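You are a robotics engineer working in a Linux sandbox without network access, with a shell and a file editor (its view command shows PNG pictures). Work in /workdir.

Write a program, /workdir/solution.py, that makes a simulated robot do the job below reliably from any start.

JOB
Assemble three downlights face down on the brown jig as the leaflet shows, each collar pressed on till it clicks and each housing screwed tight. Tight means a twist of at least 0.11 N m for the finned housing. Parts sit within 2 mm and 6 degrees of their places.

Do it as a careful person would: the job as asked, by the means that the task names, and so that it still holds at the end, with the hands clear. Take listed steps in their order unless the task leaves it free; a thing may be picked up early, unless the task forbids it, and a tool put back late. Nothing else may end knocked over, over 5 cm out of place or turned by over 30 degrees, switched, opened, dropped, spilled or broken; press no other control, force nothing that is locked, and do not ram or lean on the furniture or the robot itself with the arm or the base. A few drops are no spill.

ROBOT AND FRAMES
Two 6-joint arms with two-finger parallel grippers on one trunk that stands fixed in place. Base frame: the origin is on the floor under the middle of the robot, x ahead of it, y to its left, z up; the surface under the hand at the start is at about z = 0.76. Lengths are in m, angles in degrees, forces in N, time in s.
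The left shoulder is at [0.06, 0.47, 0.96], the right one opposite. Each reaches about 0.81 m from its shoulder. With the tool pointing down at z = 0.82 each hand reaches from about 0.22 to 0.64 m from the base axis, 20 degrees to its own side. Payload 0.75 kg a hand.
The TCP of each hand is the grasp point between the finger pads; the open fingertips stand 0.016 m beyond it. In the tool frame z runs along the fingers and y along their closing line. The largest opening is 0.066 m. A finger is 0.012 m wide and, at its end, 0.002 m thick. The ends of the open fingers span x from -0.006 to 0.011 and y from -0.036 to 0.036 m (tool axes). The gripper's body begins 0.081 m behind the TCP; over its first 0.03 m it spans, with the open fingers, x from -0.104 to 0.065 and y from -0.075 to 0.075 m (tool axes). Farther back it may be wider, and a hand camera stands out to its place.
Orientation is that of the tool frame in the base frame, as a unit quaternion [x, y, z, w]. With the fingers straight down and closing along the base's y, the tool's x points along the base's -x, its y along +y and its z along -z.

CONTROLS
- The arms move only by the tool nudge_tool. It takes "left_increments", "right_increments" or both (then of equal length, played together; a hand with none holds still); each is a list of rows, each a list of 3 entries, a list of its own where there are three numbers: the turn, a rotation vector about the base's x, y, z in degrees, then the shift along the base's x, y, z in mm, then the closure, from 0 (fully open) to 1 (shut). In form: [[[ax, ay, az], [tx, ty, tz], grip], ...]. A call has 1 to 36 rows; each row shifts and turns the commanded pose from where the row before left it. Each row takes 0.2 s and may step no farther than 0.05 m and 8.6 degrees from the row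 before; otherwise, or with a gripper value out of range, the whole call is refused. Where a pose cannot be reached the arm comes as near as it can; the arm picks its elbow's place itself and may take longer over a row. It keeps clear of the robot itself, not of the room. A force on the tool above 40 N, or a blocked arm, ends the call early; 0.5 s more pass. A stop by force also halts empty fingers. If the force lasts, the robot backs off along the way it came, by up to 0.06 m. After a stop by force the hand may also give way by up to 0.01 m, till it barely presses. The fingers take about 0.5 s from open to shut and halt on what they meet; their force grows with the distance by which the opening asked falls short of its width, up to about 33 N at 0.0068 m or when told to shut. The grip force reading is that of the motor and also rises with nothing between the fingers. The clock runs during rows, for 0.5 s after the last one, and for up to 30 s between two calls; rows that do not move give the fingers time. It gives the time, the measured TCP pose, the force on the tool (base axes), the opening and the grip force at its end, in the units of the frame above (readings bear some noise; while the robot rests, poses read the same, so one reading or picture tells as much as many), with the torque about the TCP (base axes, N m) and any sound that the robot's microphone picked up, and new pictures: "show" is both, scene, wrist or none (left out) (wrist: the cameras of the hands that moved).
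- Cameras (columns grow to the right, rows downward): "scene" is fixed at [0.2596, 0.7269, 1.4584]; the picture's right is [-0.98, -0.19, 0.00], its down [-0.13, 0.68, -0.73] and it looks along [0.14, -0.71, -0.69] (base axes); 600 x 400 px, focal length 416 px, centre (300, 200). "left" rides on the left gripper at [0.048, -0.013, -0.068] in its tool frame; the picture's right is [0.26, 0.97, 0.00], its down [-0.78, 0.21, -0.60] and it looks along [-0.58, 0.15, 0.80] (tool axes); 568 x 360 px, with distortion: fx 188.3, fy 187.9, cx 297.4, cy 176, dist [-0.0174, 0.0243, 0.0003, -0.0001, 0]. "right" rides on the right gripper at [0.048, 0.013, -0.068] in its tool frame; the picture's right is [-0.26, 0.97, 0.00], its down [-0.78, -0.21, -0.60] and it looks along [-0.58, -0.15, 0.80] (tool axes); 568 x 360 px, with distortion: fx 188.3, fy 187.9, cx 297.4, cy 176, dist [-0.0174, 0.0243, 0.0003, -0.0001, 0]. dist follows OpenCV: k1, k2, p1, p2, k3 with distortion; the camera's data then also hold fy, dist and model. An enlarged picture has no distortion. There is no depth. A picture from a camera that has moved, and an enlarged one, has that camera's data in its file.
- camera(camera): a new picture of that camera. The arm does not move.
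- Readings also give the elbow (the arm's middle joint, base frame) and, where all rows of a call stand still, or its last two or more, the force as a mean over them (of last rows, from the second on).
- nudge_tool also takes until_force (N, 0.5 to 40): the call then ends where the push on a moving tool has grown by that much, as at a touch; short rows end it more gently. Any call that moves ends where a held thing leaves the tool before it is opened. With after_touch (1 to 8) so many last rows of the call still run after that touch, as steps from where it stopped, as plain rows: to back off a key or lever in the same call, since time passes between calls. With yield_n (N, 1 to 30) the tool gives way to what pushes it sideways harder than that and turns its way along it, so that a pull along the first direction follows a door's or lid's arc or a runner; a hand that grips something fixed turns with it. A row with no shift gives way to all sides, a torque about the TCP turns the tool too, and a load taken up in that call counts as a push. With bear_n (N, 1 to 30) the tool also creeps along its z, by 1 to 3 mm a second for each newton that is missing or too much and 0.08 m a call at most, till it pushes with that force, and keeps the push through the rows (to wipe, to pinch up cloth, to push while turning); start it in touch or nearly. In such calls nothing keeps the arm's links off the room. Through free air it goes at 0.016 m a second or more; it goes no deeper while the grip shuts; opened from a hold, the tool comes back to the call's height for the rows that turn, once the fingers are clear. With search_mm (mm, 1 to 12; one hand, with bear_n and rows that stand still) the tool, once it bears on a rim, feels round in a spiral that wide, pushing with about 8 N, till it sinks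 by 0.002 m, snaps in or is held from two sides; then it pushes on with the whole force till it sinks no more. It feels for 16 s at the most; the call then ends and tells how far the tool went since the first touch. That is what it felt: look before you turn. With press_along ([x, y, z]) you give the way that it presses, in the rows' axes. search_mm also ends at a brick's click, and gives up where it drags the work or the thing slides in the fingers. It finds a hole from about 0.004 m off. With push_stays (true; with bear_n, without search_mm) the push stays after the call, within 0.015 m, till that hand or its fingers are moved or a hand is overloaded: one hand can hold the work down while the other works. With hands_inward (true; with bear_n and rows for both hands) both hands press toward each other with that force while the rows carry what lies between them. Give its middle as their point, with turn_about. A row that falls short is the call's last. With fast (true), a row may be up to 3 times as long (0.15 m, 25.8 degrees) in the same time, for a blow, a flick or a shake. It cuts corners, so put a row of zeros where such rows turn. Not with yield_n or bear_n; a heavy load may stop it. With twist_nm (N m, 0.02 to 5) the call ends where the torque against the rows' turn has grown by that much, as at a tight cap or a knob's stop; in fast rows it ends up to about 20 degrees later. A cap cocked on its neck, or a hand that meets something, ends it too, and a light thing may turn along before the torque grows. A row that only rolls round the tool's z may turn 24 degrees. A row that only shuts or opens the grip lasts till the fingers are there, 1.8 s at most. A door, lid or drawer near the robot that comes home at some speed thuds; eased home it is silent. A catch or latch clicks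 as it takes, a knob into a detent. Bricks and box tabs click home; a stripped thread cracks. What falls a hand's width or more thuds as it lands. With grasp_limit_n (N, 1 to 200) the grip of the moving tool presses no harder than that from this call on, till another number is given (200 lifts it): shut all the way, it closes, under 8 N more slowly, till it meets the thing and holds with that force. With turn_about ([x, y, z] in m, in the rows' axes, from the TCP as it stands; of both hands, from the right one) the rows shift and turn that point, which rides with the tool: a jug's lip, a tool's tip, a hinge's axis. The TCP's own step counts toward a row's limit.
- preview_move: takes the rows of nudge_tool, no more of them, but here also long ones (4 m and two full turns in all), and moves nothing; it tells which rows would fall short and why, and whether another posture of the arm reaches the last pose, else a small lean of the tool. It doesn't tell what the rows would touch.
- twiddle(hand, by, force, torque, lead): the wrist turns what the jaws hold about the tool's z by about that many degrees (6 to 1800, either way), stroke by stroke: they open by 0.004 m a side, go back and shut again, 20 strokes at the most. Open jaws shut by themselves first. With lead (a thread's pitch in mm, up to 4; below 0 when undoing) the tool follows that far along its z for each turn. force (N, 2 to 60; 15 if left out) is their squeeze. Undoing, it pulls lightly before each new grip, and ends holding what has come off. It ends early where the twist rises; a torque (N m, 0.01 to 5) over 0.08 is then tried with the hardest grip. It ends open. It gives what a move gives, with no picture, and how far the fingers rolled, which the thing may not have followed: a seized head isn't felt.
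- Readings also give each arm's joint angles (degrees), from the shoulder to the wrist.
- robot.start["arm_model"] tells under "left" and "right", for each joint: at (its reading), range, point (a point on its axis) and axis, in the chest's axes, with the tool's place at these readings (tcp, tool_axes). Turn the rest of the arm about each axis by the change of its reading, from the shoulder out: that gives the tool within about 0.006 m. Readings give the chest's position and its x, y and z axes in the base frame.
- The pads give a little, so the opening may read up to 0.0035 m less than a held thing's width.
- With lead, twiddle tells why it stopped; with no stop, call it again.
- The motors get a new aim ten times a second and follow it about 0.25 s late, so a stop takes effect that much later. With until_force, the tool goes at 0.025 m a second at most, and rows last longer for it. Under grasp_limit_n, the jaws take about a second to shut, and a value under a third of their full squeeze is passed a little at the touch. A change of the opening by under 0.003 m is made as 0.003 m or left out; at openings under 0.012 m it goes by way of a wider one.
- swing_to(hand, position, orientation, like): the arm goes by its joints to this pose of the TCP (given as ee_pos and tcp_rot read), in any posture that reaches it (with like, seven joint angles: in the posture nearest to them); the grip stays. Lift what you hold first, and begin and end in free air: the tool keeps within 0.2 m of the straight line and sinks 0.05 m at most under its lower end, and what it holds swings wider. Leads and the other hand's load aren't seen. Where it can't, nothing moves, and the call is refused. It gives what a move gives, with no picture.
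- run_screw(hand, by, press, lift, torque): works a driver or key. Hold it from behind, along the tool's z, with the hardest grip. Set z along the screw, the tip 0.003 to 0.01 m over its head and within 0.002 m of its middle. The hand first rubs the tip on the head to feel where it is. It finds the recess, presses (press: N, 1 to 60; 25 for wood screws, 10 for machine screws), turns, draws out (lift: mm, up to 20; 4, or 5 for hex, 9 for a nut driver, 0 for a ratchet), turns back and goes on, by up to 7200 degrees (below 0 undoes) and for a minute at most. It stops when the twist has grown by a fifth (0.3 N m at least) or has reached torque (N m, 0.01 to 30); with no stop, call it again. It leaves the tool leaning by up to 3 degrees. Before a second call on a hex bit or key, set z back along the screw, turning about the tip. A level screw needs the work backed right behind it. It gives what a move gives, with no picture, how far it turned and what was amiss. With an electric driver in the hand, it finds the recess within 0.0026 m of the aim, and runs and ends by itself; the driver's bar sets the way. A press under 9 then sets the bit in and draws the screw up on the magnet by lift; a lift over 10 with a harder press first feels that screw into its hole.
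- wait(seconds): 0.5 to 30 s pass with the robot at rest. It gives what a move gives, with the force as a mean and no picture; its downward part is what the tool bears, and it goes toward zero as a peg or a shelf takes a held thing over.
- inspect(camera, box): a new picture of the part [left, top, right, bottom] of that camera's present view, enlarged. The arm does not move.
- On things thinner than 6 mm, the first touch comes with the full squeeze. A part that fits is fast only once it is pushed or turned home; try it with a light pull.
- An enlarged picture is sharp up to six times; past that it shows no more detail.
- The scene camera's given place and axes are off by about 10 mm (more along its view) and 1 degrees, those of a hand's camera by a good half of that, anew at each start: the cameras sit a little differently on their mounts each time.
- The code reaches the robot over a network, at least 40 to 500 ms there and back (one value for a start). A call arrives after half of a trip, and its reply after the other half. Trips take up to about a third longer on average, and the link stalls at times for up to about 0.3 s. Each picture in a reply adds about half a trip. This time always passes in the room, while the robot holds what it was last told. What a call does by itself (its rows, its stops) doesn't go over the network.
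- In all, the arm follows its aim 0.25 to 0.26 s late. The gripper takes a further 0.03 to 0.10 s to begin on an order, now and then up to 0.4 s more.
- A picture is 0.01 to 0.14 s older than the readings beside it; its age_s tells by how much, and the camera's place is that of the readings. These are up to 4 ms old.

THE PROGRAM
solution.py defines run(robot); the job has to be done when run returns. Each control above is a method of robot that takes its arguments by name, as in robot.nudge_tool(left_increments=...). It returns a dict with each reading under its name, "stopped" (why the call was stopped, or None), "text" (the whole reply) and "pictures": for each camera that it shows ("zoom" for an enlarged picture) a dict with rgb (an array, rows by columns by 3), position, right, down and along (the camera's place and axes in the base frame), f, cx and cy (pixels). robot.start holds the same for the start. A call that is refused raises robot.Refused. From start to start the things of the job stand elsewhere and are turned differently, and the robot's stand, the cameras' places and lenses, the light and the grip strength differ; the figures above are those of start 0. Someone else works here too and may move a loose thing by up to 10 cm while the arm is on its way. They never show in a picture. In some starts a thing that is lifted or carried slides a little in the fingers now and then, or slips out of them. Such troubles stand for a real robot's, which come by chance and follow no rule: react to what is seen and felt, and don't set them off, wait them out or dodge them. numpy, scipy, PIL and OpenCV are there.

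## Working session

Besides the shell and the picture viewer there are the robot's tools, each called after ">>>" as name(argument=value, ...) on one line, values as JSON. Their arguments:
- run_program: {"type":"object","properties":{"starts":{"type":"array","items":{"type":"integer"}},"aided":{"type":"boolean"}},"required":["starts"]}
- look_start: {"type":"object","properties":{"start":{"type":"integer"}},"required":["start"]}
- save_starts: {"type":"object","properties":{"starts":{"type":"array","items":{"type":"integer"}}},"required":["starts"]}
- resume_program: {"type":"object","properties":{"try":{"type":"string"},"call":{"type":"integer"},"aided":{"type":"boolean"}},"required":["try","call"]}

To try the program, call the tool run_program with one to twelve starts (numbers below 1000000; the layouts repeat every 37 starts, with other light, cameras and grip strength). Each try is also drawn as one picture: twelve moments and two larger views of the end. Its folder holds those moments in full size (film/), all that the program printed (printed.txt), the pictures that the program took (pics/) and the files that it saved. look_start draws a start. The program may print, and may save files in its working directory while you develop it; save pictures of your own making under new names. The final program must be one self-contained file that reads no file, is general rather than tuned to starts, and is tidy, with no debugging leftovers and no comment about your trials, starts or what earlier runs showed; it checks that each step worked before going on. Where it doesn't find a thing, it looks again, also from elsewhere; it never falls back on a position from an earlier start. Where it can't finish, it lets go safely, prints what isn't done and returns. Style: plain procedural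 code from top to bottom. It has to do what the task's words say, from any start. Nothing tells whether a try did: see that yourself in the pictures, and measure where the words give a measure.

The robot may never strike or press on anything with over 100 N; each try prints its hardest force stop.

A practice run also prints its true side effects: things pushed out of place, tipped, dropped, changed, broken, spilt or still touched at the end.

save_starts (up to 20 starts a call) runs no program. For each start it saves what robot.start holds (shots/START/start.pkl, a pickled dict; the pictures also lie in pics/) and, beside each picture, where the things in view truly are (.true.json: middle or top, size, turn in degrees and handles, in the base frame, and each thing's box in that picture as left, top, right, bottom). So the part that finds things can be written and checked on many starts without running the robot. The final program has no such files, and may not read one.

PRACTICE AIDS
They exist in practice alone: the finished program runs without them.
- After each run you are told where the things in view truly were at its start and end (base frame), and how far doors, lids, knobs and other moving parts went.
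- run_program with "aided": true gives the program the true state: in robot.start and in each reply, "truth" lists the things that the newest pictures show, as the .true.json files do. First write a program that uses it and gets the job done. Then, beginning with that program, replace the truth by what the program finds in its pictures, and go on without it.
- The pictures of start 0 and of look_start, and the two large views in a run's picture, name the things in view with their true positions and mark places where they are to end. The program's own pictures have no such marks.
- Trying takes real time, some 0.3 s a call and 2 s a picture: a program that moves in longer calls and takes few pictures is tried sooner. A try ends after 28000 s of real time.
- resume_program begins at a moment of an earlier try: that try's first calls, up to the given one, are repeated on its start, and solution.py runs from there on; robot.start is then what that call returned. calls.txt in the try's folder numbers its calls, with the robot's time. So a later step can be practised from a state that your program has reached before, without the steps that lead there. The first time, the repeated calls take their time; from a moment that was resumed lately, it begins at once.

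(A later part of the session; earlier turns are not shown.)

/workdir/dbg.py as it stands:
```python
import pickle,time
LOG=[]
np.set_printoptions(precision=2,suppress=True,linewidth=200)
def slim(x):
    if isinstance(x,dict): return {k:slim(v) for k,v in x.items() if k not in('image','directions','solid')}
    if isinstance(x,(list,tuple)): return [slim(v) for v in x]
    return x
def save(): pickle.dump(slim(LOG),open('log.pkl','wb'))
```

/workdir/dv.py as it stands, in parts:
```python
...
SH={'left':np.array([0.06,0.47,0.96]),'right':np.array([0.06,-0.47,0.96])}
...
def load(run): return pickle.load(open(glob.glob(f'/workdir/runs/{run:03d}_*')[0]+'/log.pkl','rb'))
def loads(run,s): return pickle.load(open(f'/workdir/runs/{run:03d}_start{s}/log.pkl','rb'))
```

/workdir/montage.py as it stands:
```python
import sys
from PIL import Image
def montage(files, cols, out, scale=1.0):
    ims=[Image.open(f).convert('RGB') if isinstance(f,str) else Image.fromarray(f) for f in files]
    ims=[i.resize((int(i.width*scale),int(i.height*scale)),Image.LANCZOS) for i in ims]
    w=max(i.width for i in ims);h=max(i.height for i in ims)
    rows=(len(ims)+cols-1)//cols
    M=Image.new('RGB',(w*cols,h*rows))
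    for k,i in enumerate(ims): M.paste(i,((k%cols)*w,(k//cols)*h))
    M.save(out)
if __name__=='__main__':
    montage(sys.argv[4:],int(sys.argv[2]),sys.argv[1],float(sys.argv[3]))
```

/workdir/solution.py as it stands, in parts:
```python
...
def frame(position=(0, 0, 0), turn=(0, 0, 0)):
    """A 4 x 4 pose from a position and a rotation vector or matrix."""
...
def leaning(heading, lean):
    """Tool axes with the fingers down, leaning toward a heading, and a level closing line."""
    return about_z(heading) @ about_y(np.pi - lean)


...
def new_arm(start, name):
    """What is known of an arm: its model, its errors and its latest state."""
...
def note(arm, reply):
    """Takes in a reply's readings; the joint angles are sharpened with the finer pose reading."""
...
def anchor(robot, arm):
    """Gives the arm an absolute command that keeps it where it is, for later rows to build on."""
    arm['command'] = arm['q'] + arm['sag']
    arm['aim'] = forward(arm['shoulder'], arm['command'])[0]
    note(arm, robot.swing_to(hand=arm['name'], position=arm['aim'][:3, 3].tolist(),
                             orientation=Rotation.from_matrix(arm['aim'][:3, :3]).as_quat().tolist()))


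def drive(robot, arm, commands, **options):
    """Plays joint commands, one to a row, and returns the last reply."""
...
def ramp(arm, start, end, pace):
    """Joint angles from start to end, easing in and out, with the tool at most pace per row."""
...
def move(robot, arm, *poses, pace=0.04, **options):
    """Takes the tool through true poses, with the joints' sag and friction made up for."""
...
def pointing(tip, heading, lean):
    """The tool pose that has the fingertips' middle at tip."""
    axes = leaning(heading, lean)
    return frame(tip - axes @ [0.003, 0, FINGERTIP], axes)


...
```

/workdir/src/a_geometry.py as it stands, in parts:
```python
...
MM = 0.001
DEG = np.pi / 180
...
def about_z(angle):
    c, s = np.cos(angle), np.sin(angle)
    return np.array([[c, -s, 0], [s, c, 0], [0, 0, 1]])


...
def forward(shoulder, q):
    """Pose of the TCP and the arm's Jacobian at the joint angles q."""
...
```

```bash
cd /workdir && cat > s11.py <<'E'
from dv import *
np.set_printoptions(precision=2,suppress=True,linewidth=200,formatter={'float':lambda x:f'{x:5.2f}'})
for s in (16,8):
  for n in ('left','right'):
    L=[e for e in loads(27,s) if e[0] in('g','up') and e[1]==n]
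    for b in range(3):
        B=L[24*b:24*b+24]
        for name,sel in (('up',B[4::4]),('g1',B[1::4]),('g3',B[3::4])):
            lag=np.array([e[3]+e[4]-e[6] for e in sel]); J=forward(SH[n],B[0][3])[1]
            d=(lag-lag.mean(0))@J.T; R=about_z(B[0][3][0]); d=np.c_[d[:,:3]@R/MM,d[:,3:]@R/DEG]
            if s==16 or name=='g3': print(s,n[0],b,name,'elb',round(B[0][3][2]/DEG),'mean',lag.mean(0)/DEG,'sd',lag.std(0)/DEG,'cart',d.std(0))
E
python s11.py; sed -n 1,12p runs/027_start16/calls.txt
```

```text
16 l 0 up elb 67 mean [ 0.10 -2.00 -0.79  0.05  0.09  0.18] sd [ 0.07  0.18  0.22  0.05  0.15  0.17] cart [ 0.75  0.77  0.75  0.05  0.08  0.15]
16 l 0 g1 elb 67 mean [ 0.01 -0.36 -0.05  0.11 -0.18  0.11] sd [ 0.12  0.15  0.29  0.10  0.20  0.08] cart [ 0.81  1.23  0.90  0.09  0.06  0.07]
16 l 0 g3 elb 67 mean [ 0.02 -0.38  0.04  0.14 -0.27 -0.02] sd [ 0.14  0.08  0.13  0.16  0.16  0.12] cart [ 0.67  0.82  0.43  0.15  0.11  0.16]
16 l 1 up elb 47 mean [ 0.03 -2.36 -0.56  0.07 -0.12 -0.13] sd [ 0.11  0.11  0.26  0.10  0.29  0.08] cart [ 0.35  1.37  0.96  0.08  0.14  0.09]
16 l 1 g1 elb 47 mean [ 0.10 -0.45 -0.16 -0.16 -0.27  0.09] sd [ 0.15  0.17  0.22  0.11  0.24  0.12] cart [ 0.26  1.41  1.96  0.09  0.12  0.15]
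16 l 1 g3 elb 47 mean [ 0.09 -0.72 -0.02 -0.23 -0.32  0.12] sd [ 0.07  0.36  0.26  0.10  0.21  0.08] cart [ 0.56  0.75  3.30  0.08  0.38  0.09]
16 l 2 up elb 29 mean [-0.03 -2.52 -0.92 -0.02  0.26 -0.08] sd [ 0.10  0.16  0.39  0.15  0.25  0.17] cart [ 0.59  0.91  3.16  0.09  0.24  0.15]
16 l 2 g1 elb 29 mean [ 0.03 -1.82  0.10  0.04 -0.41 -0.13] sd [ 0.13  0.71  0.33  0.16  0.18  0.15] cart [ 0.66  1.14  7.74  0.13  0.61  0.07]
16 l 2 g3 elb 29 mean [ 0.08 -1.46 -0.28  0.02 -0.23 -0.02] sd [ 0.08  0.91  0.30  0.07  0.17  0.17] cart [ 1.12  0.94 10.68  0.07  0.94  0.15]
16 r 0 up elb 67 mean [-0.03 -2.08 -0.85 -0.01  0.17  0.14] sd [ 0.11  0.16  0.30  0.19  0.19  0.16] cart [ 1.28  0.82  0.38  0.17  0.16  0.09]
16 r 0 g1 elb 67 mean [ 0.06 -0.33 -0.10  0.11 -0.26  0.10] sd [ 0.13  0.08  0.17  0.08  0.16  0.17] cart [ 0.76  0.96  0.34  0.07  0.14  0.16]
16 r 0 g3 elb 67 mean [-0.01 -0.39  0.04  0.08 -0.28 -0.07] sd [ 0.15  0.14  0.18  0.10  0.12  0.19] cart [ 0.48  1.19  0.57  0.08  0.04  0.13]
16 r 1 up elb 47 mean [ 0.07 -2.41 -0.52  0.03 -0.04 -0.08] sd [ 0.14  0.13  0.36  0.08  0.21  0.15] cart [ 0.73  1.27  0.78  0.07  0.07  0.20]
16 r 1 g1 elb 47 mean [-0.10 -0.44 -0.11 -0.05 -0.31  0.12] sd [ 0.11  0.06  0.10  0.07  0.09  0.13] cart [ 0.28  1.10  0.92  0.07  0.12  0.21]
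16 r 1 g3 elb 47 mean [-0.08 -0.51 -0.08 -0.03 -0.47  0.06] sd [ 0.07  0.14  0.34  0.11  0.11  0.14] cart [ 1.17  0.42  1.66  0.13  0.22  0.20]
16 r 2 up elb 29 mean [-0.05 -2.49 -1.19 -0.03  0.38 -0.01] sd [ 0.08  0.18  0.20  0.18  0.18  0.20] cart [ 0.30  1.15  1.58  0.11  0.13  0.18]
16 r 2 g1 elb 29 mean [ 0.09 -1.72 -0.39  0.00 -0.16  0.09] sd [ 0.11  0.58  0.53  0.13  0.41  0.14] cart [ 0.58  1.15  5.87  0.12  0.47  0.13]
16 r 2 g3 elb 29 mean [ 0.13 -1.36 -0.42 -0.11 -0.11  0.26] sd [ 0.07  0.80  0.21  0.21  0.30  0.17] cart [ 0.78  0.97  9.70  0.13  0.73  0.14]
8 l 0 g3 elb 67 mean [ 0.01 -0.42  0.12  0.08 -0.32 -0.08] sd [ 0.14  0.10  0.19  0.08  0.15  0.10] cart [ 0.64  1.36  0.81  0.08  0.16  0.10]
8 l 1 g3 elb 47 mean [ 0.03 -0.60 -0.08 -0.10 -0.29  0.05] sd [ 0.14  0.15  0.17  0.09  0.20  0.21] cart [ 0.31  1.50  0.68  0.07  0.16  0.21]
8 l 2 g3 elb 29 mean [ 0.05 -1.68 -0.16  0.02 -0.26  0.05] sd [ 0.12  0.92  0.41  0.06  0.18  0.16] cart [ 0.59  1.32  9.35  0.07  0.71  0.08]
8 r 0 g3 elb 67 mean [ 0.01 -0.32 -0.12  0.02 -0.23  0.04] sd [ 0.13  0.13  0.21  0.21  0.15  0.20] cart [ 1.16  0.64  0.98  0.19  0.18  0.16]
8 r 1 g3 elb 47 mean [ 0.05 -0.45 -0.19 -0.20 -0.33  0.21] sd [ 0.15  0.16  0.24  0.15  0.13  0.11] cart [ 1.05  1.90  2.10  0.14  0.33  0.25]
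8 r 2 g3 elb 29 mean [ 0.03 -1.18 -0.15  0.03 -0.32  0.01] sd [ 0.13  0.71  0.17  0.17  0.19  0.19] cart [ 0.39  1.25  8.25  0.10  0.59  0.14]
1 0.9 s swing_to
2 4.5 s nudge_tool
3 5.5 s swing_to
4 9.7 s nudge_tool
5 13.7 s nudge_tool
6 16.1 s nudge_tool
7 18.8 s nudge_tool
8 21.0 s nudge_tool
9 23.6 s nudge_tool
10 26.4 s nudge_tool
11 29.2 s nudge_tool
12 31.9 s nudge_tool
```

```bash
cd /workdir && cat > exp.py <<'E'
def run(robot):
  try:
    a=new_arm(robot.start,'right'); anchor(robot,a)
    h=40*DEG; tip=np.r_[a['shoulder'][:2]+0.55*np.array([np.cos(h),np.sin(h)]),0.9]
    pose=pointing(tip,h,12*DEG)
    move(robot,a,pose)
    for j,st in ((0,0.04),(2,0.08),(4,0.06),(1,0.15)):
        c=a['q']+a['sag']
        for k in range(40):
            c=c+np.eye(6)[j]*st*DEG*(1 if k<16 or k>=36 else -1)
            r=drive(robot,a,[c]); LOG.append((j,c,a['q'],r['clock'],a['force']))
    c=a['q']+a['sag']
    for k in range(12):
        for d in (1,0):
            g=c+d*np.array([1,0.0,2,1,-2,1])*DEG
            r=drive(robot,a,ramp(a,a['command'],g,0.004)+[g]*2); LOG.append((10+d,g,a['q'],r['clock'],a['force']))
  finally:
    save()
E
cat src/*.py dbg.py exp.py > solution.py && python -c "import solution"
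```

```text
(no output)
```

>>> run_program(starts=[16])

```text
start 16: the program ran to its end; ended at 231 s after 186 calls; force stops 0; side effects: none; picture: runs/028_start16/film.png
truly, at the start (base frame, m): trim ring middle [0.287, 0.285, 0.766], turned -2.0 degrees; small bowl middle [0.277, 0.446, 0.773], turned -34.0 degrees; spot lens middle [0.342, -0.076, 0.765], turned 160.0 degrees; led module middle [0.356, 0.001, 0.765], turned -42.0 degrees; trim ring middle [0.408, 0.257, 0.766], turned -103.0 degrees; small bowl middle [0.417, 0.363, 0.773], turned -85.0 degrees; led module middle [0.311, -0.447, 0.765], turned 128.0 degrees; trim ring middle [0.545, 0.23, 0.766], turned 89.0 degrees; small bowl middle [0.429, 0.435, 0.773], turned 77.0 degrees; spot lens middle [0.266, 0.152, 0.765], turned -67.0 degrees; led module middle [0.402, -0.354, 0.765], turned 43.0 degrees; small collar middle [0.303, -0.32, 0.771], turned 126.0 degrees; finned housing middle [0.291, -0.208, 0.791], turned -145.0 degrees; small collar middle [0.367, -0.289, 0.771], turned -174.0 degrees; finned housing middle [0.586, -0.266, 0.791], turned -126.0 degrees; small collar middle [0.506, -0.259, 0.771], turned -4.0 degrees
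truly, at the end (base frame, m): trim ring middle [0.287, 0.285, 0.766], turned -2.0 degrees; small bowl middle [0.277, 0.446, 0.773], turned -34.0 degrees; spot lens middle [0.342, -0.076, 0.765], turned 160.0 degrees; led module middle [0.356, 0.001, 0.765], turned -42.0 degrees; trim ring middle [0.408, 0.257, 0.766], turned -103.0 degrees; small bowl middle [0.417, 0.363, 0.773], turned -85.0 degrees; led module middle [0.311, -0.447, 0.765], turned 128.0 degrees; trim ring middle [0.545, 0.23, 0.766], turned 89.0 degrees; small bowl middle [0.429, 0.435, 0.773], turned 77.0 degrees; led module middle [0.402, -0.354, 0.765], turned 43.0 degrees; small collar middle [0.303, -0.32, 0.771], turned 126.0 degrees; finned housing middle [0.291, -0.208, 0.791], turned -145.0 degrees; small collar middle [0.367, -0.289, 0.771], turned -174.0 degrees; finned housing middle [0.586, -0.266, 0.791], turned -126.0 degrees; small collar middle [0.506, -0.259, 0.771], turned -4.0 degrees; finned housing middle [0.702, -0.298, 0.791], turned 42.0 degrees
```

```bash
cd /workdir && cat > s12.py <<'E'
from dv import *
np.set_printoptions(precision=2,suppress=True,linewidth=250,formatter={'float':lambda x:f'{x:.2f}'})
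L=[e for e in loads(28,16) if e[0]!='move']
for j in (0,2,4,1):
    B=[e for e in L if e[0]==j]
    print(j,'q  ',np.array([e[2][j]-B[0][2][j] for e in B])/DEG); print('  lag',np.array([e[1][j]-e[2][j] for e in B])/DEG, 'others sd',np.std([e[2] for e in B],0)/DEG,B[-1][3]-B[0][3])
for t in(10,11):
    print(np.array([e[1]-e[2] for e in L if e[0]==t]).T/DEG)
E
python s12.py
```

```text
0 q   [0.00 0.01 0.01 0.00 0.01 0.10 0.14 0.16 0.27 0.32 0.31 0.31 0.29 0.30 0.45 0.52 0.55 0.55 0.56 0.57 0.56 0.56 0.55 0.42 0.42 0.40 0.39 0.37 0.27 0.26 0.27 0.15 0.14 0.14 0.06 0.08 0.06 0.06 0.06 0.05]
  lag [0.03 0.06 0.10 0.14 0.18 0.13 0.13 0.15 0.08 0.07 0.12 0.16 0.22 0.25 0.13 0.11 0.03 -0.01 -0.05 -0.10 -0.13 -0.17 -0.21 -0.11 -0.15 -0.17 -0.20 -0.23 -0.16 -0.20 -0.24 -0.17 -0.19 -0.23 -0.19 -0.25 -0.19 -0.15 -0.11 -0.07] others sd [0.19 0.04 0.09 0.03 0.07 0.09] 40.0
2 q   [0.00 0.01 0.33 0.50 0.50 0.50 0.58 0.59 0.66 0.64 0.72 0.73 1.04 1.25 1.24 1.29 1.28 1.29 1.23 1.21 1.20 1.05 1.04 1.02 0.63 0.54 0.50 0.43 0.43 0.40 0.42 0.42 0.40 0.17 0.14 0.11 0.05 0.04 0.03 -0.01]
  lag [-0.27 -0.20 -0.44 -0.52 -0.45 -0.37 -0.37 -0.30 -0.29 -0.19 -0.19 -0.12 -0.35 -0.48 -0.39 -0.35 -0.43 -0.51 -0.54 -0.60 -0.66 -0.60 -0.67 -0.73 -0.42 -0.40 -0.45 -0.46 -0.54 -0.59 -0.69 -0.77 -0.83 -0.68 -0.72 -0.78 -0.64 -0.54 -0.46 -0.34] others sd [0.02 0.06 0.42 0.07 0.18 0.02] 39.699999999999996
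4 q   [0.00 0.00 -0.02 -0.02 -0.01 -0.01 -0.00 0.32 0.62 0.71 0.72 0.70 0.70 0.63 0.59 0.97 0.99 0.99 0.99 0.53 0.60 0.75 0.81 0.80 0.84 0.92 0.90 0.93 0.39 0.33 0.30 0.30 0.30 0.31 -0.17 -0.16 -0.15 -0.16 -0.16 -0.16]
  lag [-0.05 0.01 0.10 0.15 0.21 0.26 0.31 0.06 -0.19 -0.22 -0.16 -0.09 -0.03 0.11 0.21 -0.12 -0.19 -0.25 -0.31 0.08 -0.04 -0.26 -0.37 -0.43 -0.52 -0.66 -0.70 -0.80 -0.31 -0.31 -0.34 -0.40 -0.47 -0.53 -0.12 -0.19 -0.13 -0.07 -0.01 0.05] others sd [0.02 0.05 0.16 0.11 0.40 0.06] 39.89999999999999
1 q   [0.00 -0.01 0.02 0.02 0.03 0.11 0.15 0.20 0.40 0.41 0.48 0.61 0.83 1.03 1.47 1.48 1.48 1.50 1.54 1.55 1.55 1.53 1.50 1.49 1.49 1.47 1.45 1.41 1.38 1.24 1.19 1.11 1.03 0.43 0.37 0.34 0.32 0.29 0.27 0.23]
  lag [-1.05 -0.89 -0.77 -0.62 -0.48 -0.41 -0.29 -0.19 -0.25 -0.11 -0.03 -0.01 -0.07 -0.13 -0.41 -0.28 -0.43 -0.59 -0.79 -0.95 -1.10 -1.23 -1.35 -1.49 -1.63 -1.77 -1.90 -2.00 -2.12 -2.14 -2.24 -2.31 -2.37 -1.92 -2.01 -2.13 -1.97 -1.79 -1.62 -1.43] others sd [0.03 0.59 0.14 0.06 0.15 0.09] 40.5
[[-0.20 -0.14 -0.14 -0.14 -0.03 -0.17 -0.15 -0.11 0.04 0.03 0.02 -0.13]
 [-1.19 -1.18 -1.11 -1.12 -1.11 -1.10 -1.06 -1.02 -1.07 -1.02 -1.02 -1.01]
 [-0.59 -0.89 -0.86 -0.67 -0.70 -1.16 -1.23 -0.70 -0.85 -1.22 -0.77 -1.00]
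 [-0.01 0.12 -0.07 0.05 -0.35 -0.27 -0.18 -0.14 -0.39 -0.43 0.09 0.04]
 [-0.15 0.21 -0.09 -0.01 -0.03 0.41 0.41 -0.03 0.13 0.25 -0.01 0.25]
 [-0.27 -0.12 -0.21 -0.25 -0.00 -0.19 -0.10 0.02 0.31 0.19 0.21 -0.18]]
[[0.09 0.16 0.13 0.03 0.10 0.16 0.10 0.10 0.14 0.27 0.13 0.16]
 [-1.24 -1.25 -1.23 -1.18 -1.15 -1.15 -1.12 -1.12 -1.10 -1.07 -1.05 -1.06]
 [0.22 0.23 0.40 0.22 0.28 -0.09 -0.05 0.59 0.14 0.02 -0.07 0.01]
 [0.11 0.24 0.02 0.30 0.04 0.24 0.30 0.33 0.42 0.23 0.21 0.20]
 [-0.50 -0.41 -0.71 -0.63 -0.53 -0.32 -0.42 -0.73 -0.32 -0.43 -0.41 -0.18]
 [0.13 0.21 0.22 -0.10 -0.01 0.24 0.11 0.14 0.28 0.52 0.30 -0.11]]
```

```bash
cd /workdir && cat > s12.py <<'E'
from dv import *
np.set_printoptions(precision=2,suppress=True,linewidth=250,formatter={'float':lambda x:f'{x:6.2f}'})
L=[e for e in loads(28,16) if e[0]!='move']
B=[e for e in L if e[0]==4]
for e in B[:38]:
    A=forward(SH['right'],e[1])[0]; r=Rotation.from_matrix(A[:3,:3])
    print((e[2]-B[0][2])/DEG,'aim',A[:3,3]*1000%10,'quat',r.as_quat()*1000%10,'eul',r.as_euler('xyz',degrees=True)%10)
E
python s12.py
```

```text
[  0.00   0.00   0.00   0.00   0.00   0.00] aim [  4.04   5.43   2.59] quat [  9.68   2.47   9.94   4.41] eul [  0.20   3.92   0.13]
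[  0.00   0.00   0.00   0.00   0.00   0.00] aim [  3.89   5.30   2.54] quat [  9.66   2.53   9.76   3.92] eul [  0.20   3.86   0.12]
[ -0.00  -0.03   0.06  -0.00  -0.02  -0.00] aim [  3.73   5.17   2.49] quat [  9.64   2.59   9.58   3.43] eul [  0.20   3.80   0.12]
[ -0.00  -0.04   0.06  -0.00  -0.02  -0.00] aim [  3.58   5.04   2.44] quat [  9.62   2.65   9.40   2.94] eul [  0.20   3.74   0.12]
[  0.02  -0.05   0.07  -0.02  -0.01   0.01] aim [  3.42   4.91   2.39] quat [  9.60   2.71   9.22   2.45] eul [  0.20   3.68   0.12]
[  0.01  -0.05   0.07  -0.02  -0.01   0.01] aim [  3.26   4.78   2.34] quat [  9.58   2.77   9.05   1.96] eul [  0.20   3.62   0.12]
[  0.02  -0.06   0.08  -0.02  -0.00   0.01] aim [  3.11   4.65   2.29] quat [  9.56   2.82   8.87   1.48] eul [  0.20   3.56   0.12]
[  0.02  -0.11   0.16   0.00   0.32  -0.10] aim [  2.95   4.52   2.24] quat [  9.54   2.88   8.69   0.99] eul [  0.20   3.50   0.12]
[  0.01  -0.12   0.05   0.02   0.62  -0.10] aim [  2.80   4.39   2.19] quat [  9.52   2.94   8.51   0.50] eul [  0.20   3.44   0.12]
[ -0.01  -0.10  -0.05   0.02   0.71  -0.11] aim [  2.64   4.25   2.14] quat [  9.50   3.00   8.33   0.01] eul [  0.20   3.38   0.12]
[ -0.01  -0.08  -0.09   0.02   0.72  -0.11] aim [  2.49   4.12   2.09] quat [  9.48   3.06   8.15   9.52] eul [  0.20   3.32   0.12]
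[ -0.01  -0.10  -0.07   0.02   0.70  -0.11] aim [  2.33   3.99   2.05] quat [  9.46   3.11   7.98   9.03] eul [  0.20   3.26   0.12]
[ -0.01  -0.10  -0.07   0.02   0.70  -0.11] aim [  2.18   3.86   2.00] quat [  9.44   3.17   7.80   8.54] eul [  0.20   3.20   0.12]
[ -0.01  -0.13   0.05   0.02   0.63  -0.11] aim [  2.02   3.73   1.95] quat [  9.42   3.23   7.62   8.06] eul [  0.20   3.14   0.12]
[ -0.01  -0.13   0.10   0.02   0.59  -0.11] aim [  1.86   3.60   1.90] quat [  9.40   3.28   7.44   7.57] eul [  0.20   3.08   0.12]
[  0.00  -0.11   0.10  -0.01   0.97  -0.09] aim [  1.71   3.47   1.86] quat [  9.38   3.34   7.26   7.08] eul [  0.20   3.02   0.12]
[ -0.00  -0.12   0.12   0.01   0.99  -0.05] aim [  1.86   3.60   1.90] quat [  9.40   3.28   7.44   7.57] eul [  0.20   3.08   0.12]
[ -0.00  -0.12   0.12   0.01   0.99  -0.05] aim [  2.02   3.73   1.95] quat [  9.42   3.23   7.62   8.06] eul [  0.20   3.14   0.12]
[ -0.02  -0.12   0.12   0.06   0.99  -0.07] aim [  2.18   3.86   2.00] quat [  9.44   3.17   7.80   8.54] eul [  0.20   3.20   0.12]
[ -0.03  -0.15   0.12   0.01   0.53  -0.11] aim [  2.33   3.99   2.05] quat [  9.46   3.11   7.98   9.03] eul [  0.20   3.26   0.12]
[ -0.03  -0.16   0.10   0.01   0.60  -0.11] aim [  2.49   4.12   2.09] quat [  9.48   3.06   8.15   9.52] eul [  0.20   3.32   0.12]
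[ -0.03  -0.14   0.06  -0.01   0.75  -0.11] aim [  2.64   4.25   2.14] quat [  9.50   3.00   8.33   0.01] eul [  0.20   3.38   0.12]
[ -0.03  -0.14   0.01  -0.01   0.81  -0.11] aim [  2.80   4.39   2.19] quat [  9.52   2.94   8.51   0.50] eul [  0.20   3.44   0.12]
[ -0.04  -0.14   0.00  -0.02   0.80  -0.11] aim [  2.95   4.52   2.24] quat [  9.54   2.88   8.69   0.99] eul [  0.20   3.50   0.12]
[ -0.03  -0.12  -0.05  -0.01   0.84  -0.11] aim [  3.11   4.65   2.29] quat [  9.56   2.82   8.87   1.48] eul [  0.20   3.56   0.12]
[ -0.05  -0.13  -0.28   0.00   0.92  -0.12] aim [  3.26   4.78   2.34] quat [  9.58   2.77   9.05   1.96] eul [  0.20   3.62   0.12]
[ -0.04  -0.13  -0.29  -0.04   0.90  -0.11] aim [  3.42   4.91   2.39] quat [  9.60   2.71   9.22   2.45] eul [  0.20   3.68   0.12]
[ -0.04  -0.11  -0.34  -0.04   0.93  -0.11] aim [  3.58   5.04   2.44] quat [  9.62   2.65   9.40   2.94] eul [  0.20   3.74   0.12]
[ -0.03  -0.09  -0.37  -0.20   0.39   0.01] aim [  3.73   5.17   2.49] quat [  9.64   2.59   9.58   3.43] eul [  0.20   3.80   0.12]
[ -0.03  -0.10  -0.33  -0.20   0.33   0.01] aim [  3.89   5.30   2.54] quat [  9.66   2.53   9.76   3.92] eul [  0.20   3.86   0.12]
[ -0.02  -0.12  -0.28  -0.20   0.30   0.01] aim [  4.04   5.43   2.59] quat [  9.68   2.47   9.94   4.41] eul [  0.20   3.92   0.13]
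[ -0.03  -0.11  -0.27  -0.20   0.30   0.01] aim [  4.20   5.56   2.64] quat [  9.70   2.41   0.11   4.89] eul [  0.20   3.98   0.13]
[ -0.02  -0.12  -0.26  -0.20   0.30   0.01] aim [  4.35   5.70   2.69] quat [  9.72   2.35   0.29   5.38] eul [  0.20   4.04   0.13]
[ -0.02  -0.11  -0.25  -0.20   0.31   0.02] aim [  4.51   5.83   2.74] quat [  9.74   2.29   0.47   5.87] eul [  0.20   4.10   0.13]
[ -0.00  -0.17   0.14   0.14  -0.17  -0.14] aim [  4.66   5.96   2.79] quat [  9.77   2.23   0.65   6.36] eul [  0.20   4.16   0.13]
[ -0.00  -0.18   0.15   0.14  -0.16  -0.14] aim [  4.82   6.09   2.84] quat [  9.79   2.17   0.83   6.85] eul [  0.20   4.22   0.13]
[ -0.02  -0.19   0.15   0.20  -0.15  -0.16] aim [  4.66   5.96   2.79] quat [  9.77   2.23   0.65   6.36] eul [  0.20   4.16   0.13]
[ -0.03  -0.18   0.14   0.20  -0.16  -0.16] aim [  4.51   5.83   2.74] quat [  9.74   2.29   0.47   5.87] eul [  0.20   4.10   0.13]
```

```bash
cd /workdir && cat > exp.py <<'E'
def run(robot):
  try:
    a=new_arm(robot.start,'right'); anchor(robot,a)
    h=40*DEG; tip=np.r_[a['shoulder'][:2]+0.55*np.array([np.cos(h),np.sin(h)]),0.9]
    pose=pointing(tip,h,12*DEG)
    move(robot,a,pose)
    for mode in ('nudge','swing'):
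      for j,st in ((4,0.06),(0,0.04),(5,0.06)):
        c=a['q']+a['sag']
        for k in range(36):
            c=c+np.eye(6)[j]*st*DEG*(1 if k<18 else -1)
            if mode=='nudge': r=drive(robot,a,[c]*4)
            else:
                P=forward(a['shoulder'],c)[0]
                robot.swing_to(hand='right',position=P[:3,3].tolist(),orientation=Rotation.from_matrix(P[:3,:3]).as_quat().tolist())
                r=robot.wait(seconds=0.6); note(a,r)
            LOG.append((mode,j,c,a['q'],r['clock'],a['force'],a['torque'],r['text']))
  finally:
    save()
E
cat src/*.py dbg.py exp.py > solution.py && python -c "import solution"
```

```text
(no output)
```

>>> run_program(starts=[16])

```text
start 16: the program ran to its end; ended at 442 s after 326 calls; force stops 0; side effects: none; picture: runs/029_start16/film.png
truly, at the start (base frame, m): trim ring middle [0.287, 0.285, 0.766], turned -2.0 degrees; small bowl middle [0.277, 0.446, 0.773], turned -34.0 degrees; spot lens middle [0.342, -0.076, 0.765], turned 160.0 degrees; led module middle [0.356, 0.001, 0.765], turned -42.0 degrees; trim ring middle [0.408, 0.257, 0.766], turned -103.0 degrees; small bowl middle [0.417, 0.363, 0.773], turned -85.0 degrees; led module middle [0.311, -0.447, 0.765], turned 128.0 degrees; trim ring middle [0.545, 0.23, 0.766], turned 89.0 degrees; small bowl middle [0.429, 0.435, 0.773], turned 77.0 degrees; spot lens middle [0.266, 0.152, 0.765], turned -67.0 degrees; led module middle [0.402, -0.354, 0.765], turned 43.0 degrees; small collar middle [0.303, -0.32, 0.771], turned 126.0 degrees; finned housing middle [0.291, -0.208, 0.791], turned -145.0 degrees; small collar middle [0.367, -0.289, 0.771], turned -174.0 degrees; finned housing middle [0.586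, -0.266, 0.791], turned -126.0 degrees; small collar middle [0.506, -0.259, 0.771], turned -4.0 degrees
truly, at the end (base frame, m): trim ring middle [0.287, 0.285, 0.766], turned -2.0 degrees; small bowl middle [0.277, 0.446, 0.773], turned -34.0 degrees; spot lens middle [0.342, -0.076, 0.765], turned 160.0 degrees; led module middle [0.356, 0.001, 0.765], turned -42.0 degrees; trim ring middle [0.408, 0.257, 0.766], turned -103.0 degrees; small bowl middle [0.417, 0.363, 0.773], turned -85.0 degrees; led module middle [0.311, -0.447, 0.765], turned 128.0 degrees; trim ring middle [0.545, 0.23, 0.766], turned 89.0 degrees; small bowl middle [0.429, 0.435, 0.773], turned 77.0 degrees; led module middle [0.402, -0.354, 0.765], turned 43.0 degrees; small collar middle [0.303, -0.32, 0.771], turned 126.0 degrees; finned housing middle [0.291, -0.208, 0.791], turned -145.0 degrees; small collar middle [0.367, -0.289, 0.771], turned -174.0 degrees; finned housing middle [0.586, -0.266, 0.791], turned -126.0 degrees; small collar middle [0.506, -0.259, 0.771], turned -4.0 degrees; finned housing middle [0.702, -0.298, 0.791], turned 42.0 degrees
```

```bash
cd /workdir && cat > s12.py <<'E'
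from dv import *
np.set_printoptions(precision=2,suppress=True,linewidth=280,formatter={'float':lambda x:f'{x:5.2f}'})
L=[e for e in loads(29,16) if e[0]!='move']
for mode in('nudge','swing'):
  for j in (4,0,5):
    B=[e for e in L if e[0]==mode and e[1]==j]
    tau=np.array([forward(SH['right'],e[3])[1].T@np.r_[e[5],e[6]] for e in B])
    print(mode,j,'\nq  ',np.array([e[3][j]-B[0][3][j] for e in B])/DEG); print('lag',np.array([e[2][j]-e[3][j] for e in B])/DEG,'\ntau',tau[:,j], '\nothers sd',np.std([e[3] for e in B],0)/DEG,B[-1][4]-B[0][4])
print(L[5][-1])
E
python s12.py
```

```text
nudge 4 
q   [ 0.00  0.00  0.01 -0.13 -0.12 -0.12  0.00  0.30  0.29  0.29  0.39  0.38  0.40  0.40  0.41  0.82  0.88  0.87  1.02  1.01  0.98  1.11  1.11  0.70  0.71  0.71  0.76  0.80  0.85  0.88  0.88  0.90  0.29  0.23  0.20  0.23]
lag [-0.05  0.01  0.06  0.26  0.31  0.37  0.31  0.07  0.14  0.20  0.16  0.23  0.27  0.33  0.38  0.04  0.04  0.10 -0.11 -0.16 -0.19 -0.38 -0.44 -0.09 -0.16 -0.22 -0.33 -0.43 -0.54 -0.63 -0.69 -0.77 -0.22 -0.22 -0.25 -0.34] 
tau [-0.27 -1.19 -1.00 -1.39 -1.35 -0.99 -0.01  0.73 -0.44 -0.43  0.05  0.03  0.73 -0.57 -1.40  0.67  0.58  0.21  1.20  0.79  0.70  1.34  1.13  0.02  0.44  0.28  0.23  1.51  1.34  1.07  0.82  0.93 -0.10 -0.60  0.71  0.51] 
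others sd [ 0.02  0.06  0.24  0.08  0.39  0.02] 56.5
nudge 0 
q   [ 0.00  0.01  0.08  0.08  0.17  0.17  0.18  0.18  0.19  0.25  0.30  0.36  0.37  0.44  0.42  0.43  0.49  0.59  0.59  0.61  0.61  0.61  0.61  0.60  0.57  0.49  0.50  0.49  0.48  0.42  0.39  0.35  0.25  0.26  0.19  0.21]
lag [ 0.04  0.07  0.04  0.08  0.03  0.07  0.10  0.14  0.17  0.15  0.14  0.12  0.15  0.12  0.18  0.21  0.19  0.13  0.09  0.03 -0.01 -0.05 -0.09 -0.12 -0.13 -0.09 -0.14 -0.17 -0.20 -0.18 -0.19 -0.19 -0.13 -0.18 -0.15 -0.21] 
tau [-0.02  0.11  0.30 -0.39 -0.41  0.03  0.13  0.32  0.24  0.09 -0.18  0.13  0.67 -0.20 -0.23 -0.00 -0.23 -0.05 -0.60 -0.06 -0.13 -0.31 -0.44  0.64  0.12 -0.10  0.24  0.24 -0.26 -0.26  0.23 -0.22  0.37 -0.08  0.13  0.18] 
others sd [ 0.18  0.07  0.05  0.02  0.04  0.08] 56.599999999999994
nudge 5 
q   [ 0.00 -0.00  0.00  0.00 -0.00 -0.00  0.46  0.46  0.46  0.46  0.46  0.46  0.58  0.58  0.58  1.08  1.08  1.08  1.15  1.15  1.15  1.16  1.16  0.92  0.92  0.88  0.77  0.78  0.78  0.78  0.78  0.77  0.27  0.27  0.27  0.26]
lag [ 0.06  0.12  0.18  0.24  0.30  0.36 -0.04  0.02  0.08  0.14  0.20  0.26  0.20  0.26  0.32 -0.12 -0.06 -0.00 -0.13 -0.19 -0.25 -0.32 -0.38 -0.20 -0.26 -0.28 -0.23 -0.30 -0.36 -0.42 -0.48 -0.53 -0.09 -0.15 -0.21 -0.26] 
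tau [ 0.04  0.02  0.02  0.01 -0.01  0.03  0.05 -0.01  0.02  0.00  0.00  0.01  0.04  0.04  0.02  0.01  0.05  0.03 -0.02  0.00  0.02  0.02 -0.00  0.01  0.01  0.01  0.02  0.03  0.02  0.02 -0.01  0.04  0.03 -0.01  0.03  0.00] 
others sd [ 0.02  0.05  0.07  0.08  0.11  0.39] 56.79999999999998
swing 4 
q   [ 0.00  0.06  0.07 -0.02 -0.01 -0.04 -0.03  0.37  0.40  0.40  0.47  0.48  0.44  0.45  0.90  0.88  0.88  0.88  0.89  0.89  0.89  0.89  0.89  0.89  0.88  0.88  0.86  0.88  0.87  0.89  0.88  0.85  0.80  0.76  0.08  0.10]
lag [-0.05 -0.05  0.00  0.16  0.21  0.30  0.34  0.01  0.03  0.09  0.08  0.13  0.23  0.29 -0.11 -0.03  0.04  0.09  0.03 -0.03 -0.10 -0.16 -0.22 -0.28 -0.33 -0.39 -0.43 -0.51 -0.56 -0.63 -0.69 -0.71 -0.73 -0.75 -0.13 -0.21] 
tau [ 0.02  0.10 -1.08 -0.72 -0.55 -1.08 -0.82  0.59  0.12 -0.03  0.13 -0.71 -0.50 -0.44 -0.26 -0.23 -0.10 -0.25 -0.07 -0.02 -0.01  0.10 -0.12  1.31  0.80  0.61  0.59  1.10  0.72  0.59  0.61  0.91  0.85  0.70 -0.72 -0.71] 
others sd [ 0.01  0.07  0.17  0.06  0.36  0.02] 84.90000000000003
swing 0 
q   [ 0.00  0.01  0.02  0.02  0.15  0.15  0.15  0.19  0.20  0.25  0.28  0.37  0.38  0.43  0.44  0.50  0.58  0.58  0.60  0.60  0.61  0.61  0.61  0.60  0.58  0.58  0.49  0.49  0.48  0.35  0.34  0.34  0.32  0.17  0.16  0.17]
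lag [ 0.03  0.06  0.09  0.13  0.05  0.08  0.12  0.12  0.15  0.14  0.15  0.11  0.13  0.12  0.15  0.13  0.09  0.13  0.07  0.03 -0.02 -0.05 -0.10 -0.12 -0.15 -0.19 -0.14 -0.17 -0.21 -0.11 -0.15 -0.19 -0.21 -0.10 -0.13 -0.17] 
tau [-0.05 -0.30 -0.02  0.09  0.13  0.00 -0.19 -0.15 -0.56  0.39 -0.38 -0.38 -0.16 -0.79 -0.05 -0.32 -0.07  0.45 -0.12 -0.49  0.06  0.17  0.09  0.04 -0.28 -0.24  0.38  0.02  0.09  0.20  0.15  0.51  0.41 -0.01 -0.04 -0.30] 
others sd [ 0.20  0.07  0.08  0.03  0.07  0.15] 85.69999999999999
swing 5 
q   [ 0.00  0.00 -0.00  0.00 -0.00 -0.00  0.01  0.60  0.60  0.60  0.60  0.60  0.60  0.60  0.80  0.80  0.80  0.78  0.83  0.82  0.82  0.82  0.82  0.82  0.82  0.82  0.82  0.33  0.33  0.31  0.31  0.31  0.32  0.32 -0.18 -0.18]
lag [ 0.06  0.12  0.18  0.24  0.30  0.36  0.41 -0.11 -0.06  0.00  0.06  0.12  0.18  0.24  0.10  0.16  0.23  0.30  0.20  0.14  0.08  0.02 -0.04 -0.10 -0.16 -0.22 -0.28  0.16  0.10  0.05 -0.01 -0.07 -0.14 -0.19  0.24  0.18] 
tau [ 0.03  0.05  0.03  0.01  0.02  0.02  0.02  0.04  0.04 -0.00  0.03 -0.01  0.01  0.01 -0.03 -0.05 -0.02 -0.04 -0.01 -0.03 -0.05  0.01  0.02  0.02 -0.01  0.02  0.01  0.02  0.05  0.02  0.01 -0.01 -0.01  0.01  0.00 -0.03] 
others sd [ 0.02  0.10  0.14  0.08  0.15  0.34] 85.19999999999999
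clock: 13.6
left_ee_pos: [0.301, 0.1859, 1.0799]
left_tcp_rot: [0.002, 1.0, 0.006, -0.004]
left_contact_force: [1.0, -1.3, 0.2]
left_mean force: [0.51, -0.68, 0.44]
left_ft_torque: [0.06, 0.06, 0.0]
left_width: 0.0659
left_gripper_force: 0.2
left_joint angles: [49.7, 3.2, 0.0, 82.3, 0.0, 95.3, 49.5]
left_elbow: [0.1091, 0.412, 1.256]
right_ee_pos: [0.4804, -0.1179, 0.9141]
right_tcp_rot: [-0.341, 0.935, 0.035, 0.095]
right_contact_force: [4.4, 2.2, 0.2]
right_mean force: [4.18, 3.19, -0.21]
right_ft_torque: [0.03, -0.04, -0.01]
right_width: 0.0659
right_gripper_force: 0.1
right_joint angles: [40.0, 33.6, 0.0, 69.2, 0.0, 65.6, -0.2]
right_elbow: [0.2251, -0.331, 1.177]
right joints allow a turn about the tool's z of: [170.0, -170.0]
chest position: [0.0, -0.0, 0.9599]
chest axes: [[1.0, 0.0, 0.0], [0.0, 1.0, 0.0], [0.0, 0.0, 1.0]]
```

```bash
cd /workdir && cat > exp.py <<'E'
def run(robot):
  try:
    a=new_arm(robot.start,'right'); anchor(robot,a)
    pose=pointing(np.array([0.5,-0.47,0.92]),0,0)
    move(robot,a,pose)
    P=frame([0.5,-0.47,0.95],leaning(0,0))
    robot.swing_to(hand='right',position=P[:3,3].tolist(),orientation=[0,1,0,0])
    Z=[[0,0,0],[0,0,0],0]
    for k in range(50):
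        d=3+0.04*k
        r=robot.nudge_tool(right_increments=[[[0,0,round(d*f,3)],[0,0,0],0] for f in (0.5,0.3,0.2)]+[Z]); note(a,r); LOG.append(('rz',d,a['q'],r['right_ee_pos'],r['right_tcp_rot']))
        r=robot.nudge_tool(right_increments=[[[0,0,-round(d*f,3)],[0,0,0],0] for f in (0.5,0.3,0.2)]+[Z]); note(a,r); LOG.append(('rz0',d,a['q'],r['right_ee_pos'],r['right_tcp_rot']))
    for k in range(40):
        d=6+0.1*k
        r=robot.nudge_tool(right_increments=[[[0,0,0],[0,round(d*f,3),0],0] for f in (0.5,0.3,0.2)]+[Z]); note(a,r); LOG.append(('y',d,a['q'],r['right_ee_pos'],r['right_tcp_rot']))
        r=robot.nudge_tool(right_increments=[[[0,0,0],[0,-round(d*f,3),0],0] for f in (0.5,0.3,0.2)]+[Z]); note(a,r); LOG.append(('y0',d,a['q'],r['right_ee_pos'],r['right_tcp_rot']))
  finally:
    save()
E
cat src/*.py dbg.py exp.py > solution.py && python -c "import solution"
```

```text
(no output)
```

>>> run_program(starts=[16])

```text
start 16: the program ran to its end; ended at 298 s after 183 calls; force stops 0; side effects: none; picture: runs/030_start16/film.png
truly, at the start (base frame, m): trim ring middle [0.287, 0.285, 0.766], turned -2.0 degrees; small bowl middle [0.277, 0.446, 0.773], turned -34.0 degrees; spot lens middle [0.342, -0.076, 0.765], turned 160.0 degrees; led module middle [0.356, 0.001, 0.765], turned -42.0 degrees; trim ring middle [0.408, 0.257, 0.766], turned -103.0 degrees; small bowl middle [0.417, 0.363, 0.773], turned -85.0 degrees; led module middle [0.311, -0.447, 0.765], turned 128.0 degrees; trim ring middle [0.545, 0.23, 0.766], turned 89.0 degrees; small bowl middle [0.429, 0.435, 0.773], turned 77.0 degrees; spot lens middle [0.266, 0.152, 0.765], turned -67.0 degrees; led module middle [0.402, -0.354, 0.765], turned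 43.0 degrees; small collar middle [0.303, -0.32, 0.771], turned 126.0 degrees; finned housing middle [0.291, -0.208, 0.791], turned -145.0 degrees; small collar middle [0.367, -0.289, 0.771], turned -174.0 degrees; finned housing middle [0.586, -0.266, 0.791], turned -126.0 degrees; small collar middle [0.506, -0.259, 0.771], turned -4.0 degrees
truly, at the end (base frame, m): trim ring middle [0.287, 0.285, 0.766], turned -2.0 degrees; small bowl middle [0.277, 0.446, 0.773], turned -34.0 degrees; spot lens middle [0.342, -0.076, 0.765], turned 160.0 degrees; led module middle [0.356, 0.001, 0.765], turned -42.0 degrees; trim ring middle [0.408, 0.257, 0.766], turned -103.0 degrees; small bowl middle [0.417, 0.363, 0.773], turned -85.0 degrees; led module middle [0.311, -0.447, 0.765], turned 128.0 degrees; trim ring middle [0.545, 0.23, 0.766], turned 89.0 degrees; small bowl middle [0.429, 0.435, 0.773], turned 77.0 degrees; led module middle [0.402, -0.354, 0.765], turned 43.0 degrees; small collar middle [0.303, -0.32, 0.771], turned 126.0 degrees; finned housing middle [0.291, -0.208, 0.791], turned -145.0 degrees; small collar middle [0.367, -0.289, 0.771], turned -174.0 degrees; finned housing middle [0.586, -0.266, 0.791], turned -126.0 degrees; small collar middle [0.506, -0.259, 0.771], turned -4.0 degrees; finned housing middle [0.702, -0.298, 0.791], turned 42.0 degrees
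```

```bash
cd /workdir && cat > s12.py <<'E'
from dv import *
np.set_printoptions(precision=2,suppress=True,linewidth=180,formatter={'float':lambda x:f'{x:5.2f}'})
L=[e for e in loads(30,16) if e[0]!='move']
for t in('rz','rz0'):
    B=[e for e in L if e[0]==t]; print(t,np.array([e[2][5] for e in B])/DEG)
for t in('y','y0'):
    B=[e for e in L if e[0]==t]; print(t,(np.array([e[3][1] for e in B])+0.47)/MM); print('  q0',np.array([e[2][0] for e in B])*440)
E
python s12.py
```

```text
rz [-2.87 -2.97 -2.77 -2.77 -2.78 -3.08 -3.06 -3.16 -3.17 -2.96 -3.37 -3.08 -3.08 -3.22 -3.30 -3.28 -3.65 -3.50 -3.40 -3.29 -3.52 -3.50 -3.68 -3.44 -3.60 -3.87 -3.68 -3.50 -3.76
 -4.00 -4.10 -4.00 -4.09 -4.09 -3.98 -4.37 -4.31 -4.10 -4.09 -4.28 -4.38 -4.67 -4.36 -4.49 -4.32 -4.49 -4.46 -4.68 -4.56 -4.78]
rz0 [-0.11 -0.22 -0.19 -0.08  0.01 -0.08 -0.32  0.02  0.03 -0.31  0.23 -0.09 -0.02  0.21 -0.19  0.03 -0.38 -0.21 -0.11 -0.19 -0.08  0.10 -0.17 -0.08 -0.18 -0.22 -0.37  0.22  0.14
  0.01 -0.31  0.13 -0.19  0.21 -0.19 -0.08 -0.20 -0.37 -0.29 -0.17 -0.09 -0.29 -0.26 -0.10 -0.37  0.02 -0.30 -0.12 -0.38 -0.32]
y [ 4.70  4.50  5.00  4.60  5.80  5.40  5.30  4.60  5.30  6.10  5.50  6.20  6.20  6.30  6.40  4.90  6.10  6.40  6.80  6.10  6.20  6.40  7.10  7.40  6.30  7.20  7.60  7.30  7.10
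  8.00  7.90  8.00  8.00  8.10  8.40  7.70  8.20  8.20  8.10  8.30]
  q0 [ 4.70  4.55  5.06  4.62  5.85  5.45  5.53  4.88  5.59  6.39  5.89  6.68  6.46  6.67  6.82  5.30  6.39  6.75  7.32  6.40  6.68  6.82  7.54  7.76  6.75  7.61  7.91  7.61  7.54
  8.33  8.33  8.40  8.40  8.48  8.69  8.18  8.55  8.76  8.48  8.63]
y0 [ 1.60  1.10  1.20  1.20  1.90  1.70  0.90  1.00  0.90  2.00  1.00  2.00  2.10  1.00  0.90  0.70  0.70  0.50  1.50  0.50  0.10  1.00  1.00  1.30  0.90  0.60  1.80  0.60  1.90
  1.40  1.30  1.60  1.10  1.60  0.80  1.40  1.20  1.00  0.90  0.30]
  q0 [ 1.61  1.04  1.25  1.25  1.97  1.68  1.10  1.35  1.35  2.36  1.42  2.36  2.43  1.21  1.14  1.00  1.20  0.85  1.85  0.85  0.35  1.35  1.42  1.64  1.13  0.92  2.14  0.92  2.21
  1.71  1.64  2.07  1.42  1.99  1.07  1.71  1.56  1.42  1.13  0.70]
```

```bash
cd /workdir && cat m6.py; python - <<'E'
import pickle
st=pickle.load(open('shots/0/start.pkl','rb'))
for n in('left','right'): print(st['arm_model'][n]['range'])
E
cat > s13.py <<'E'
from dv import *
rows=[]
for s in (8,16):
  for e in loads(27,s):
    if e[0] in('g','up'): rows.append((e[2],e[3],e[4],e[6]))
for run,s in [(26,8),(26,19),(26,4),(26,13),(26,14),(26,16)]:
  for e in loads(run,s):
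    if e[0]=='move': rows.append((e[2],e[3],e[4],e[5]))
H,G,Ld,Q=map(np.array,zip(*rows)); lag=(G+Ld-Q)/DEG; st=(G-H)/DEG; slow=np.arange(len(G))<288
def lev(q):
    T,J=forward(np.zeros(3),q); return J[2]
Z=np.array([lev(q) for q in G])
for j in range(6):
  for nm,sel in(('slow',slow),('fast',~slow)):
    m=sel&(abs(st[:,j])>(0.3 if nm=='slow' else 2))
    A=np.c_[np.ones(m.sum()),Z[m,j],np.sign(st[m,j]),np.sign(st[m,j])*Z[m,j]]
    for cols in([0,1,2],[1,2],[1,2,3]):
        c=np.linalg.lstsq(A[:,cols],lag[m,j],rcond=None)[0]; print(j,nm,m.sum(),cols,c.round(2),(lag[m,j]-A[:,cols]@c).std().round(3),end=' | ')
    print('lever',Z[m,j].mean().round(2),Z[m,j].std().round(2))
E
python s13.py
```

```text
from dv import *
def grav(sh,q):
    T,J=forward(sh,q); R2=about_z(q[0])@about_y(q[1]); e=sh+UPPER_ARM*R2[:,2]; w=T[:3,3]-HAND*T[:3,2]; m=w+0.1*T[:3,2]; g=-UP
    return np.array([0,np.cross((e-sh)*.5+(0.5*(e+w)-sh)+(m-sh),g)@J[3:,1],np.cross((w-e)*.5+(m-e),g)@J[3:,2],np.cross(m-w,g)@J[3:,3],np.cross(m-w,g)@J[3:,4],0])
for s in range(8):
    L=pickle.load(open(f'runs/024_start{s}/log.pkl','rb'))
    for h in ('left','right'):
        M=[l for l in L if l[0]=='move' and l[1]==h]
        d=np.array([m[3]-m[2] for m in M])/DEG; lag=np.array([m[3]+m[4]-m[5] for m in M])/DEG; G=np.array([grav(SH[h],m[5]) for m in M])
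        o=''
        for j in range(6):
            k=np.abs(d[:,j])>1.5; A=np.c_[np.sign(d[k,j]),G[k,j] if j in(1,2,3,4) else np.ones(k.sum())]
            th=np.linalg.lstsq(A,lag[k,j],rcond=None)[0]; o+=' | %.2f %5.2f (%.2f)'%(*th,(lag[k,j]-A@th).std())
        print(s,h[0],o)
print(G.mean(0),G.std(0))
[[-175.0, 175.0], [-104.0, 70.0], [0.0, 0.0], [2.0, 178.0], [-175.0, 175.0], [-105.0, 126.0], [-175.0, 175.0]]
[[-175.0, 175.0], [-104.0, 70.0], [0.0, 0.0], [2.0, 178.0], [-175.0, 175.0], [-105.0, 126.0], [-175.0, 175.0]]
0 slow 0 [0, 1, 2] [0. 0. 0.] nan | 0 slow 0 [1, 2] [0. 0.] nan | 0 slow 0 [1, 2, 3] [0. 0. 0.] nan | lever nan nan
0 fast 209 [0, 1, 2] [0.   0.   0.11] 0.118 | 0 fast 209 [1, 2] [0.   0.11] 0.118 | 0 fast 209 [1, 2, 3] [0.   0.11 0.  ] 0.118 | lever 0.0 0.0
1 slow 183 [0, 1, 2] [-0.19  2.03  0.87] 0.147 | 1 slow 183 [1, 2] [2.36 0.86] 0.148 | 1 slow 183 [1, 2, 3] [ 2.33  0.53 -0.58] 0.144 | lever -0.57 0.07
1 fast 186 [0, 1, 2] [0.39 2.94 0.75] 0.228 | 1 fast 186 [1, 2] [2.14 0.71] 0.247 | 1 fast 186 [1, 2, 3] [ 2.24  0.12 -1.29] 0.19 | lever -0.46 0.13
2 slow 259 [0, 1, 2] [-0.05  1.12  0.37] 0.295 | 2 slow 259 [1, 2] [1.26 0.36] 0.295 | 2 slow 259 [1, 2, 3] [1.26 0.57 0.58] 0.294 | lever -0.35 0.04
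2 fast 202 [0, 1, 2] [-0.1   0.98  0.28] 0.315 | 2 fast 202 [1, 2] [1.27 0.28] 0.315 | 2 fast 202 [1, 2, 3] [1.31 0.81 1.65] 0.311 | lever -0.32 0.03
3 slow 14 [0, 1, 2] [-0.07 -6.17  0.21] 0.105 | 3 slow 14 [1, 2] [-1.95  0.19] 0.109 | 3 slow 14 [1, 2, 3] [-1.52  0.21  1.95] 0.107 | lever -0.01 0.01
3 fast 169 [0, 1, 2] [0.01 3.12 0.15] 0.13 | 3 fast 169 [1, 2] [3.08 0.15] 0.13 | 3 fast 169 [1, 2, 3] [3.09 0.15 0.09] 0.13 | lever -0.0 0.03
4 slow 282 [0, 1, 2] [-0.09 -0.07  0.21] 0.218 | 4 slow 282 [1, 2] [0.98 0.22] 0.221 | 4 slow 282 [1, 2, 3] [1.1  0.26 0.61] 0.22 | lever -0.06 0.03
4 fast 184 [0, 1, 2] [-0.03  1.92  0.13] 0.254 | 4 fast 184 [1, 2] [2.33 0.13] 0.254 | 4 fast 184 [1, 2, 3] [ 1.96  0.11 -0.77] 0.254 | lever -0.03 0.03
5 slow 62 [0, 1, 2] [-0.02  0.    0.18] 0.149 | 5 slow 62 [1, 2] [-0.    0.18] 0.149 | 5 slow 62 [1, 2, 3] [-0.    0.18  0.  ] 0.149 | lever 0.0 0.0
5 fast 205 [0, 1, 2] [0.01 0.   0.11] 0.201 | 5 fast 205 [1, 2] [-0.    0.11] 0.201 | 5 fast 205 [1, 2, 3] [-0.    0.11 -0.  ] 0.201 | lever -0.0 0.0
numpy/_core/_methods.py:222: RuntimeWarning: Degrees of freedom <= 0 for slice
  ret = _var(a, axis=axis, dtype=dtype, out=out, ddof=ddof,
numpy/_core/_methods.py:180: RuntimeWarning: invalid value encountered in divide
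  arrmean = um.true_divide(arrmean, div, out=arrmean,
numpy/_core/_methods.py:214: RuntimeWarning: invalid value encountered in scalar divide
  ret = ret.dtype.type(ret / rcount)
/workdir/s13.py:19: RuntimeWarning: Mean of empty slice.
  print('lever',Z[m,j].mean().round(2),Z[m,j].std().round(2))
numpy/_core/_methods.py:144: RuntimeWarning: invalid value encountered in scalar divide
  ret = ret.dtype.type(ret / rcount)
```

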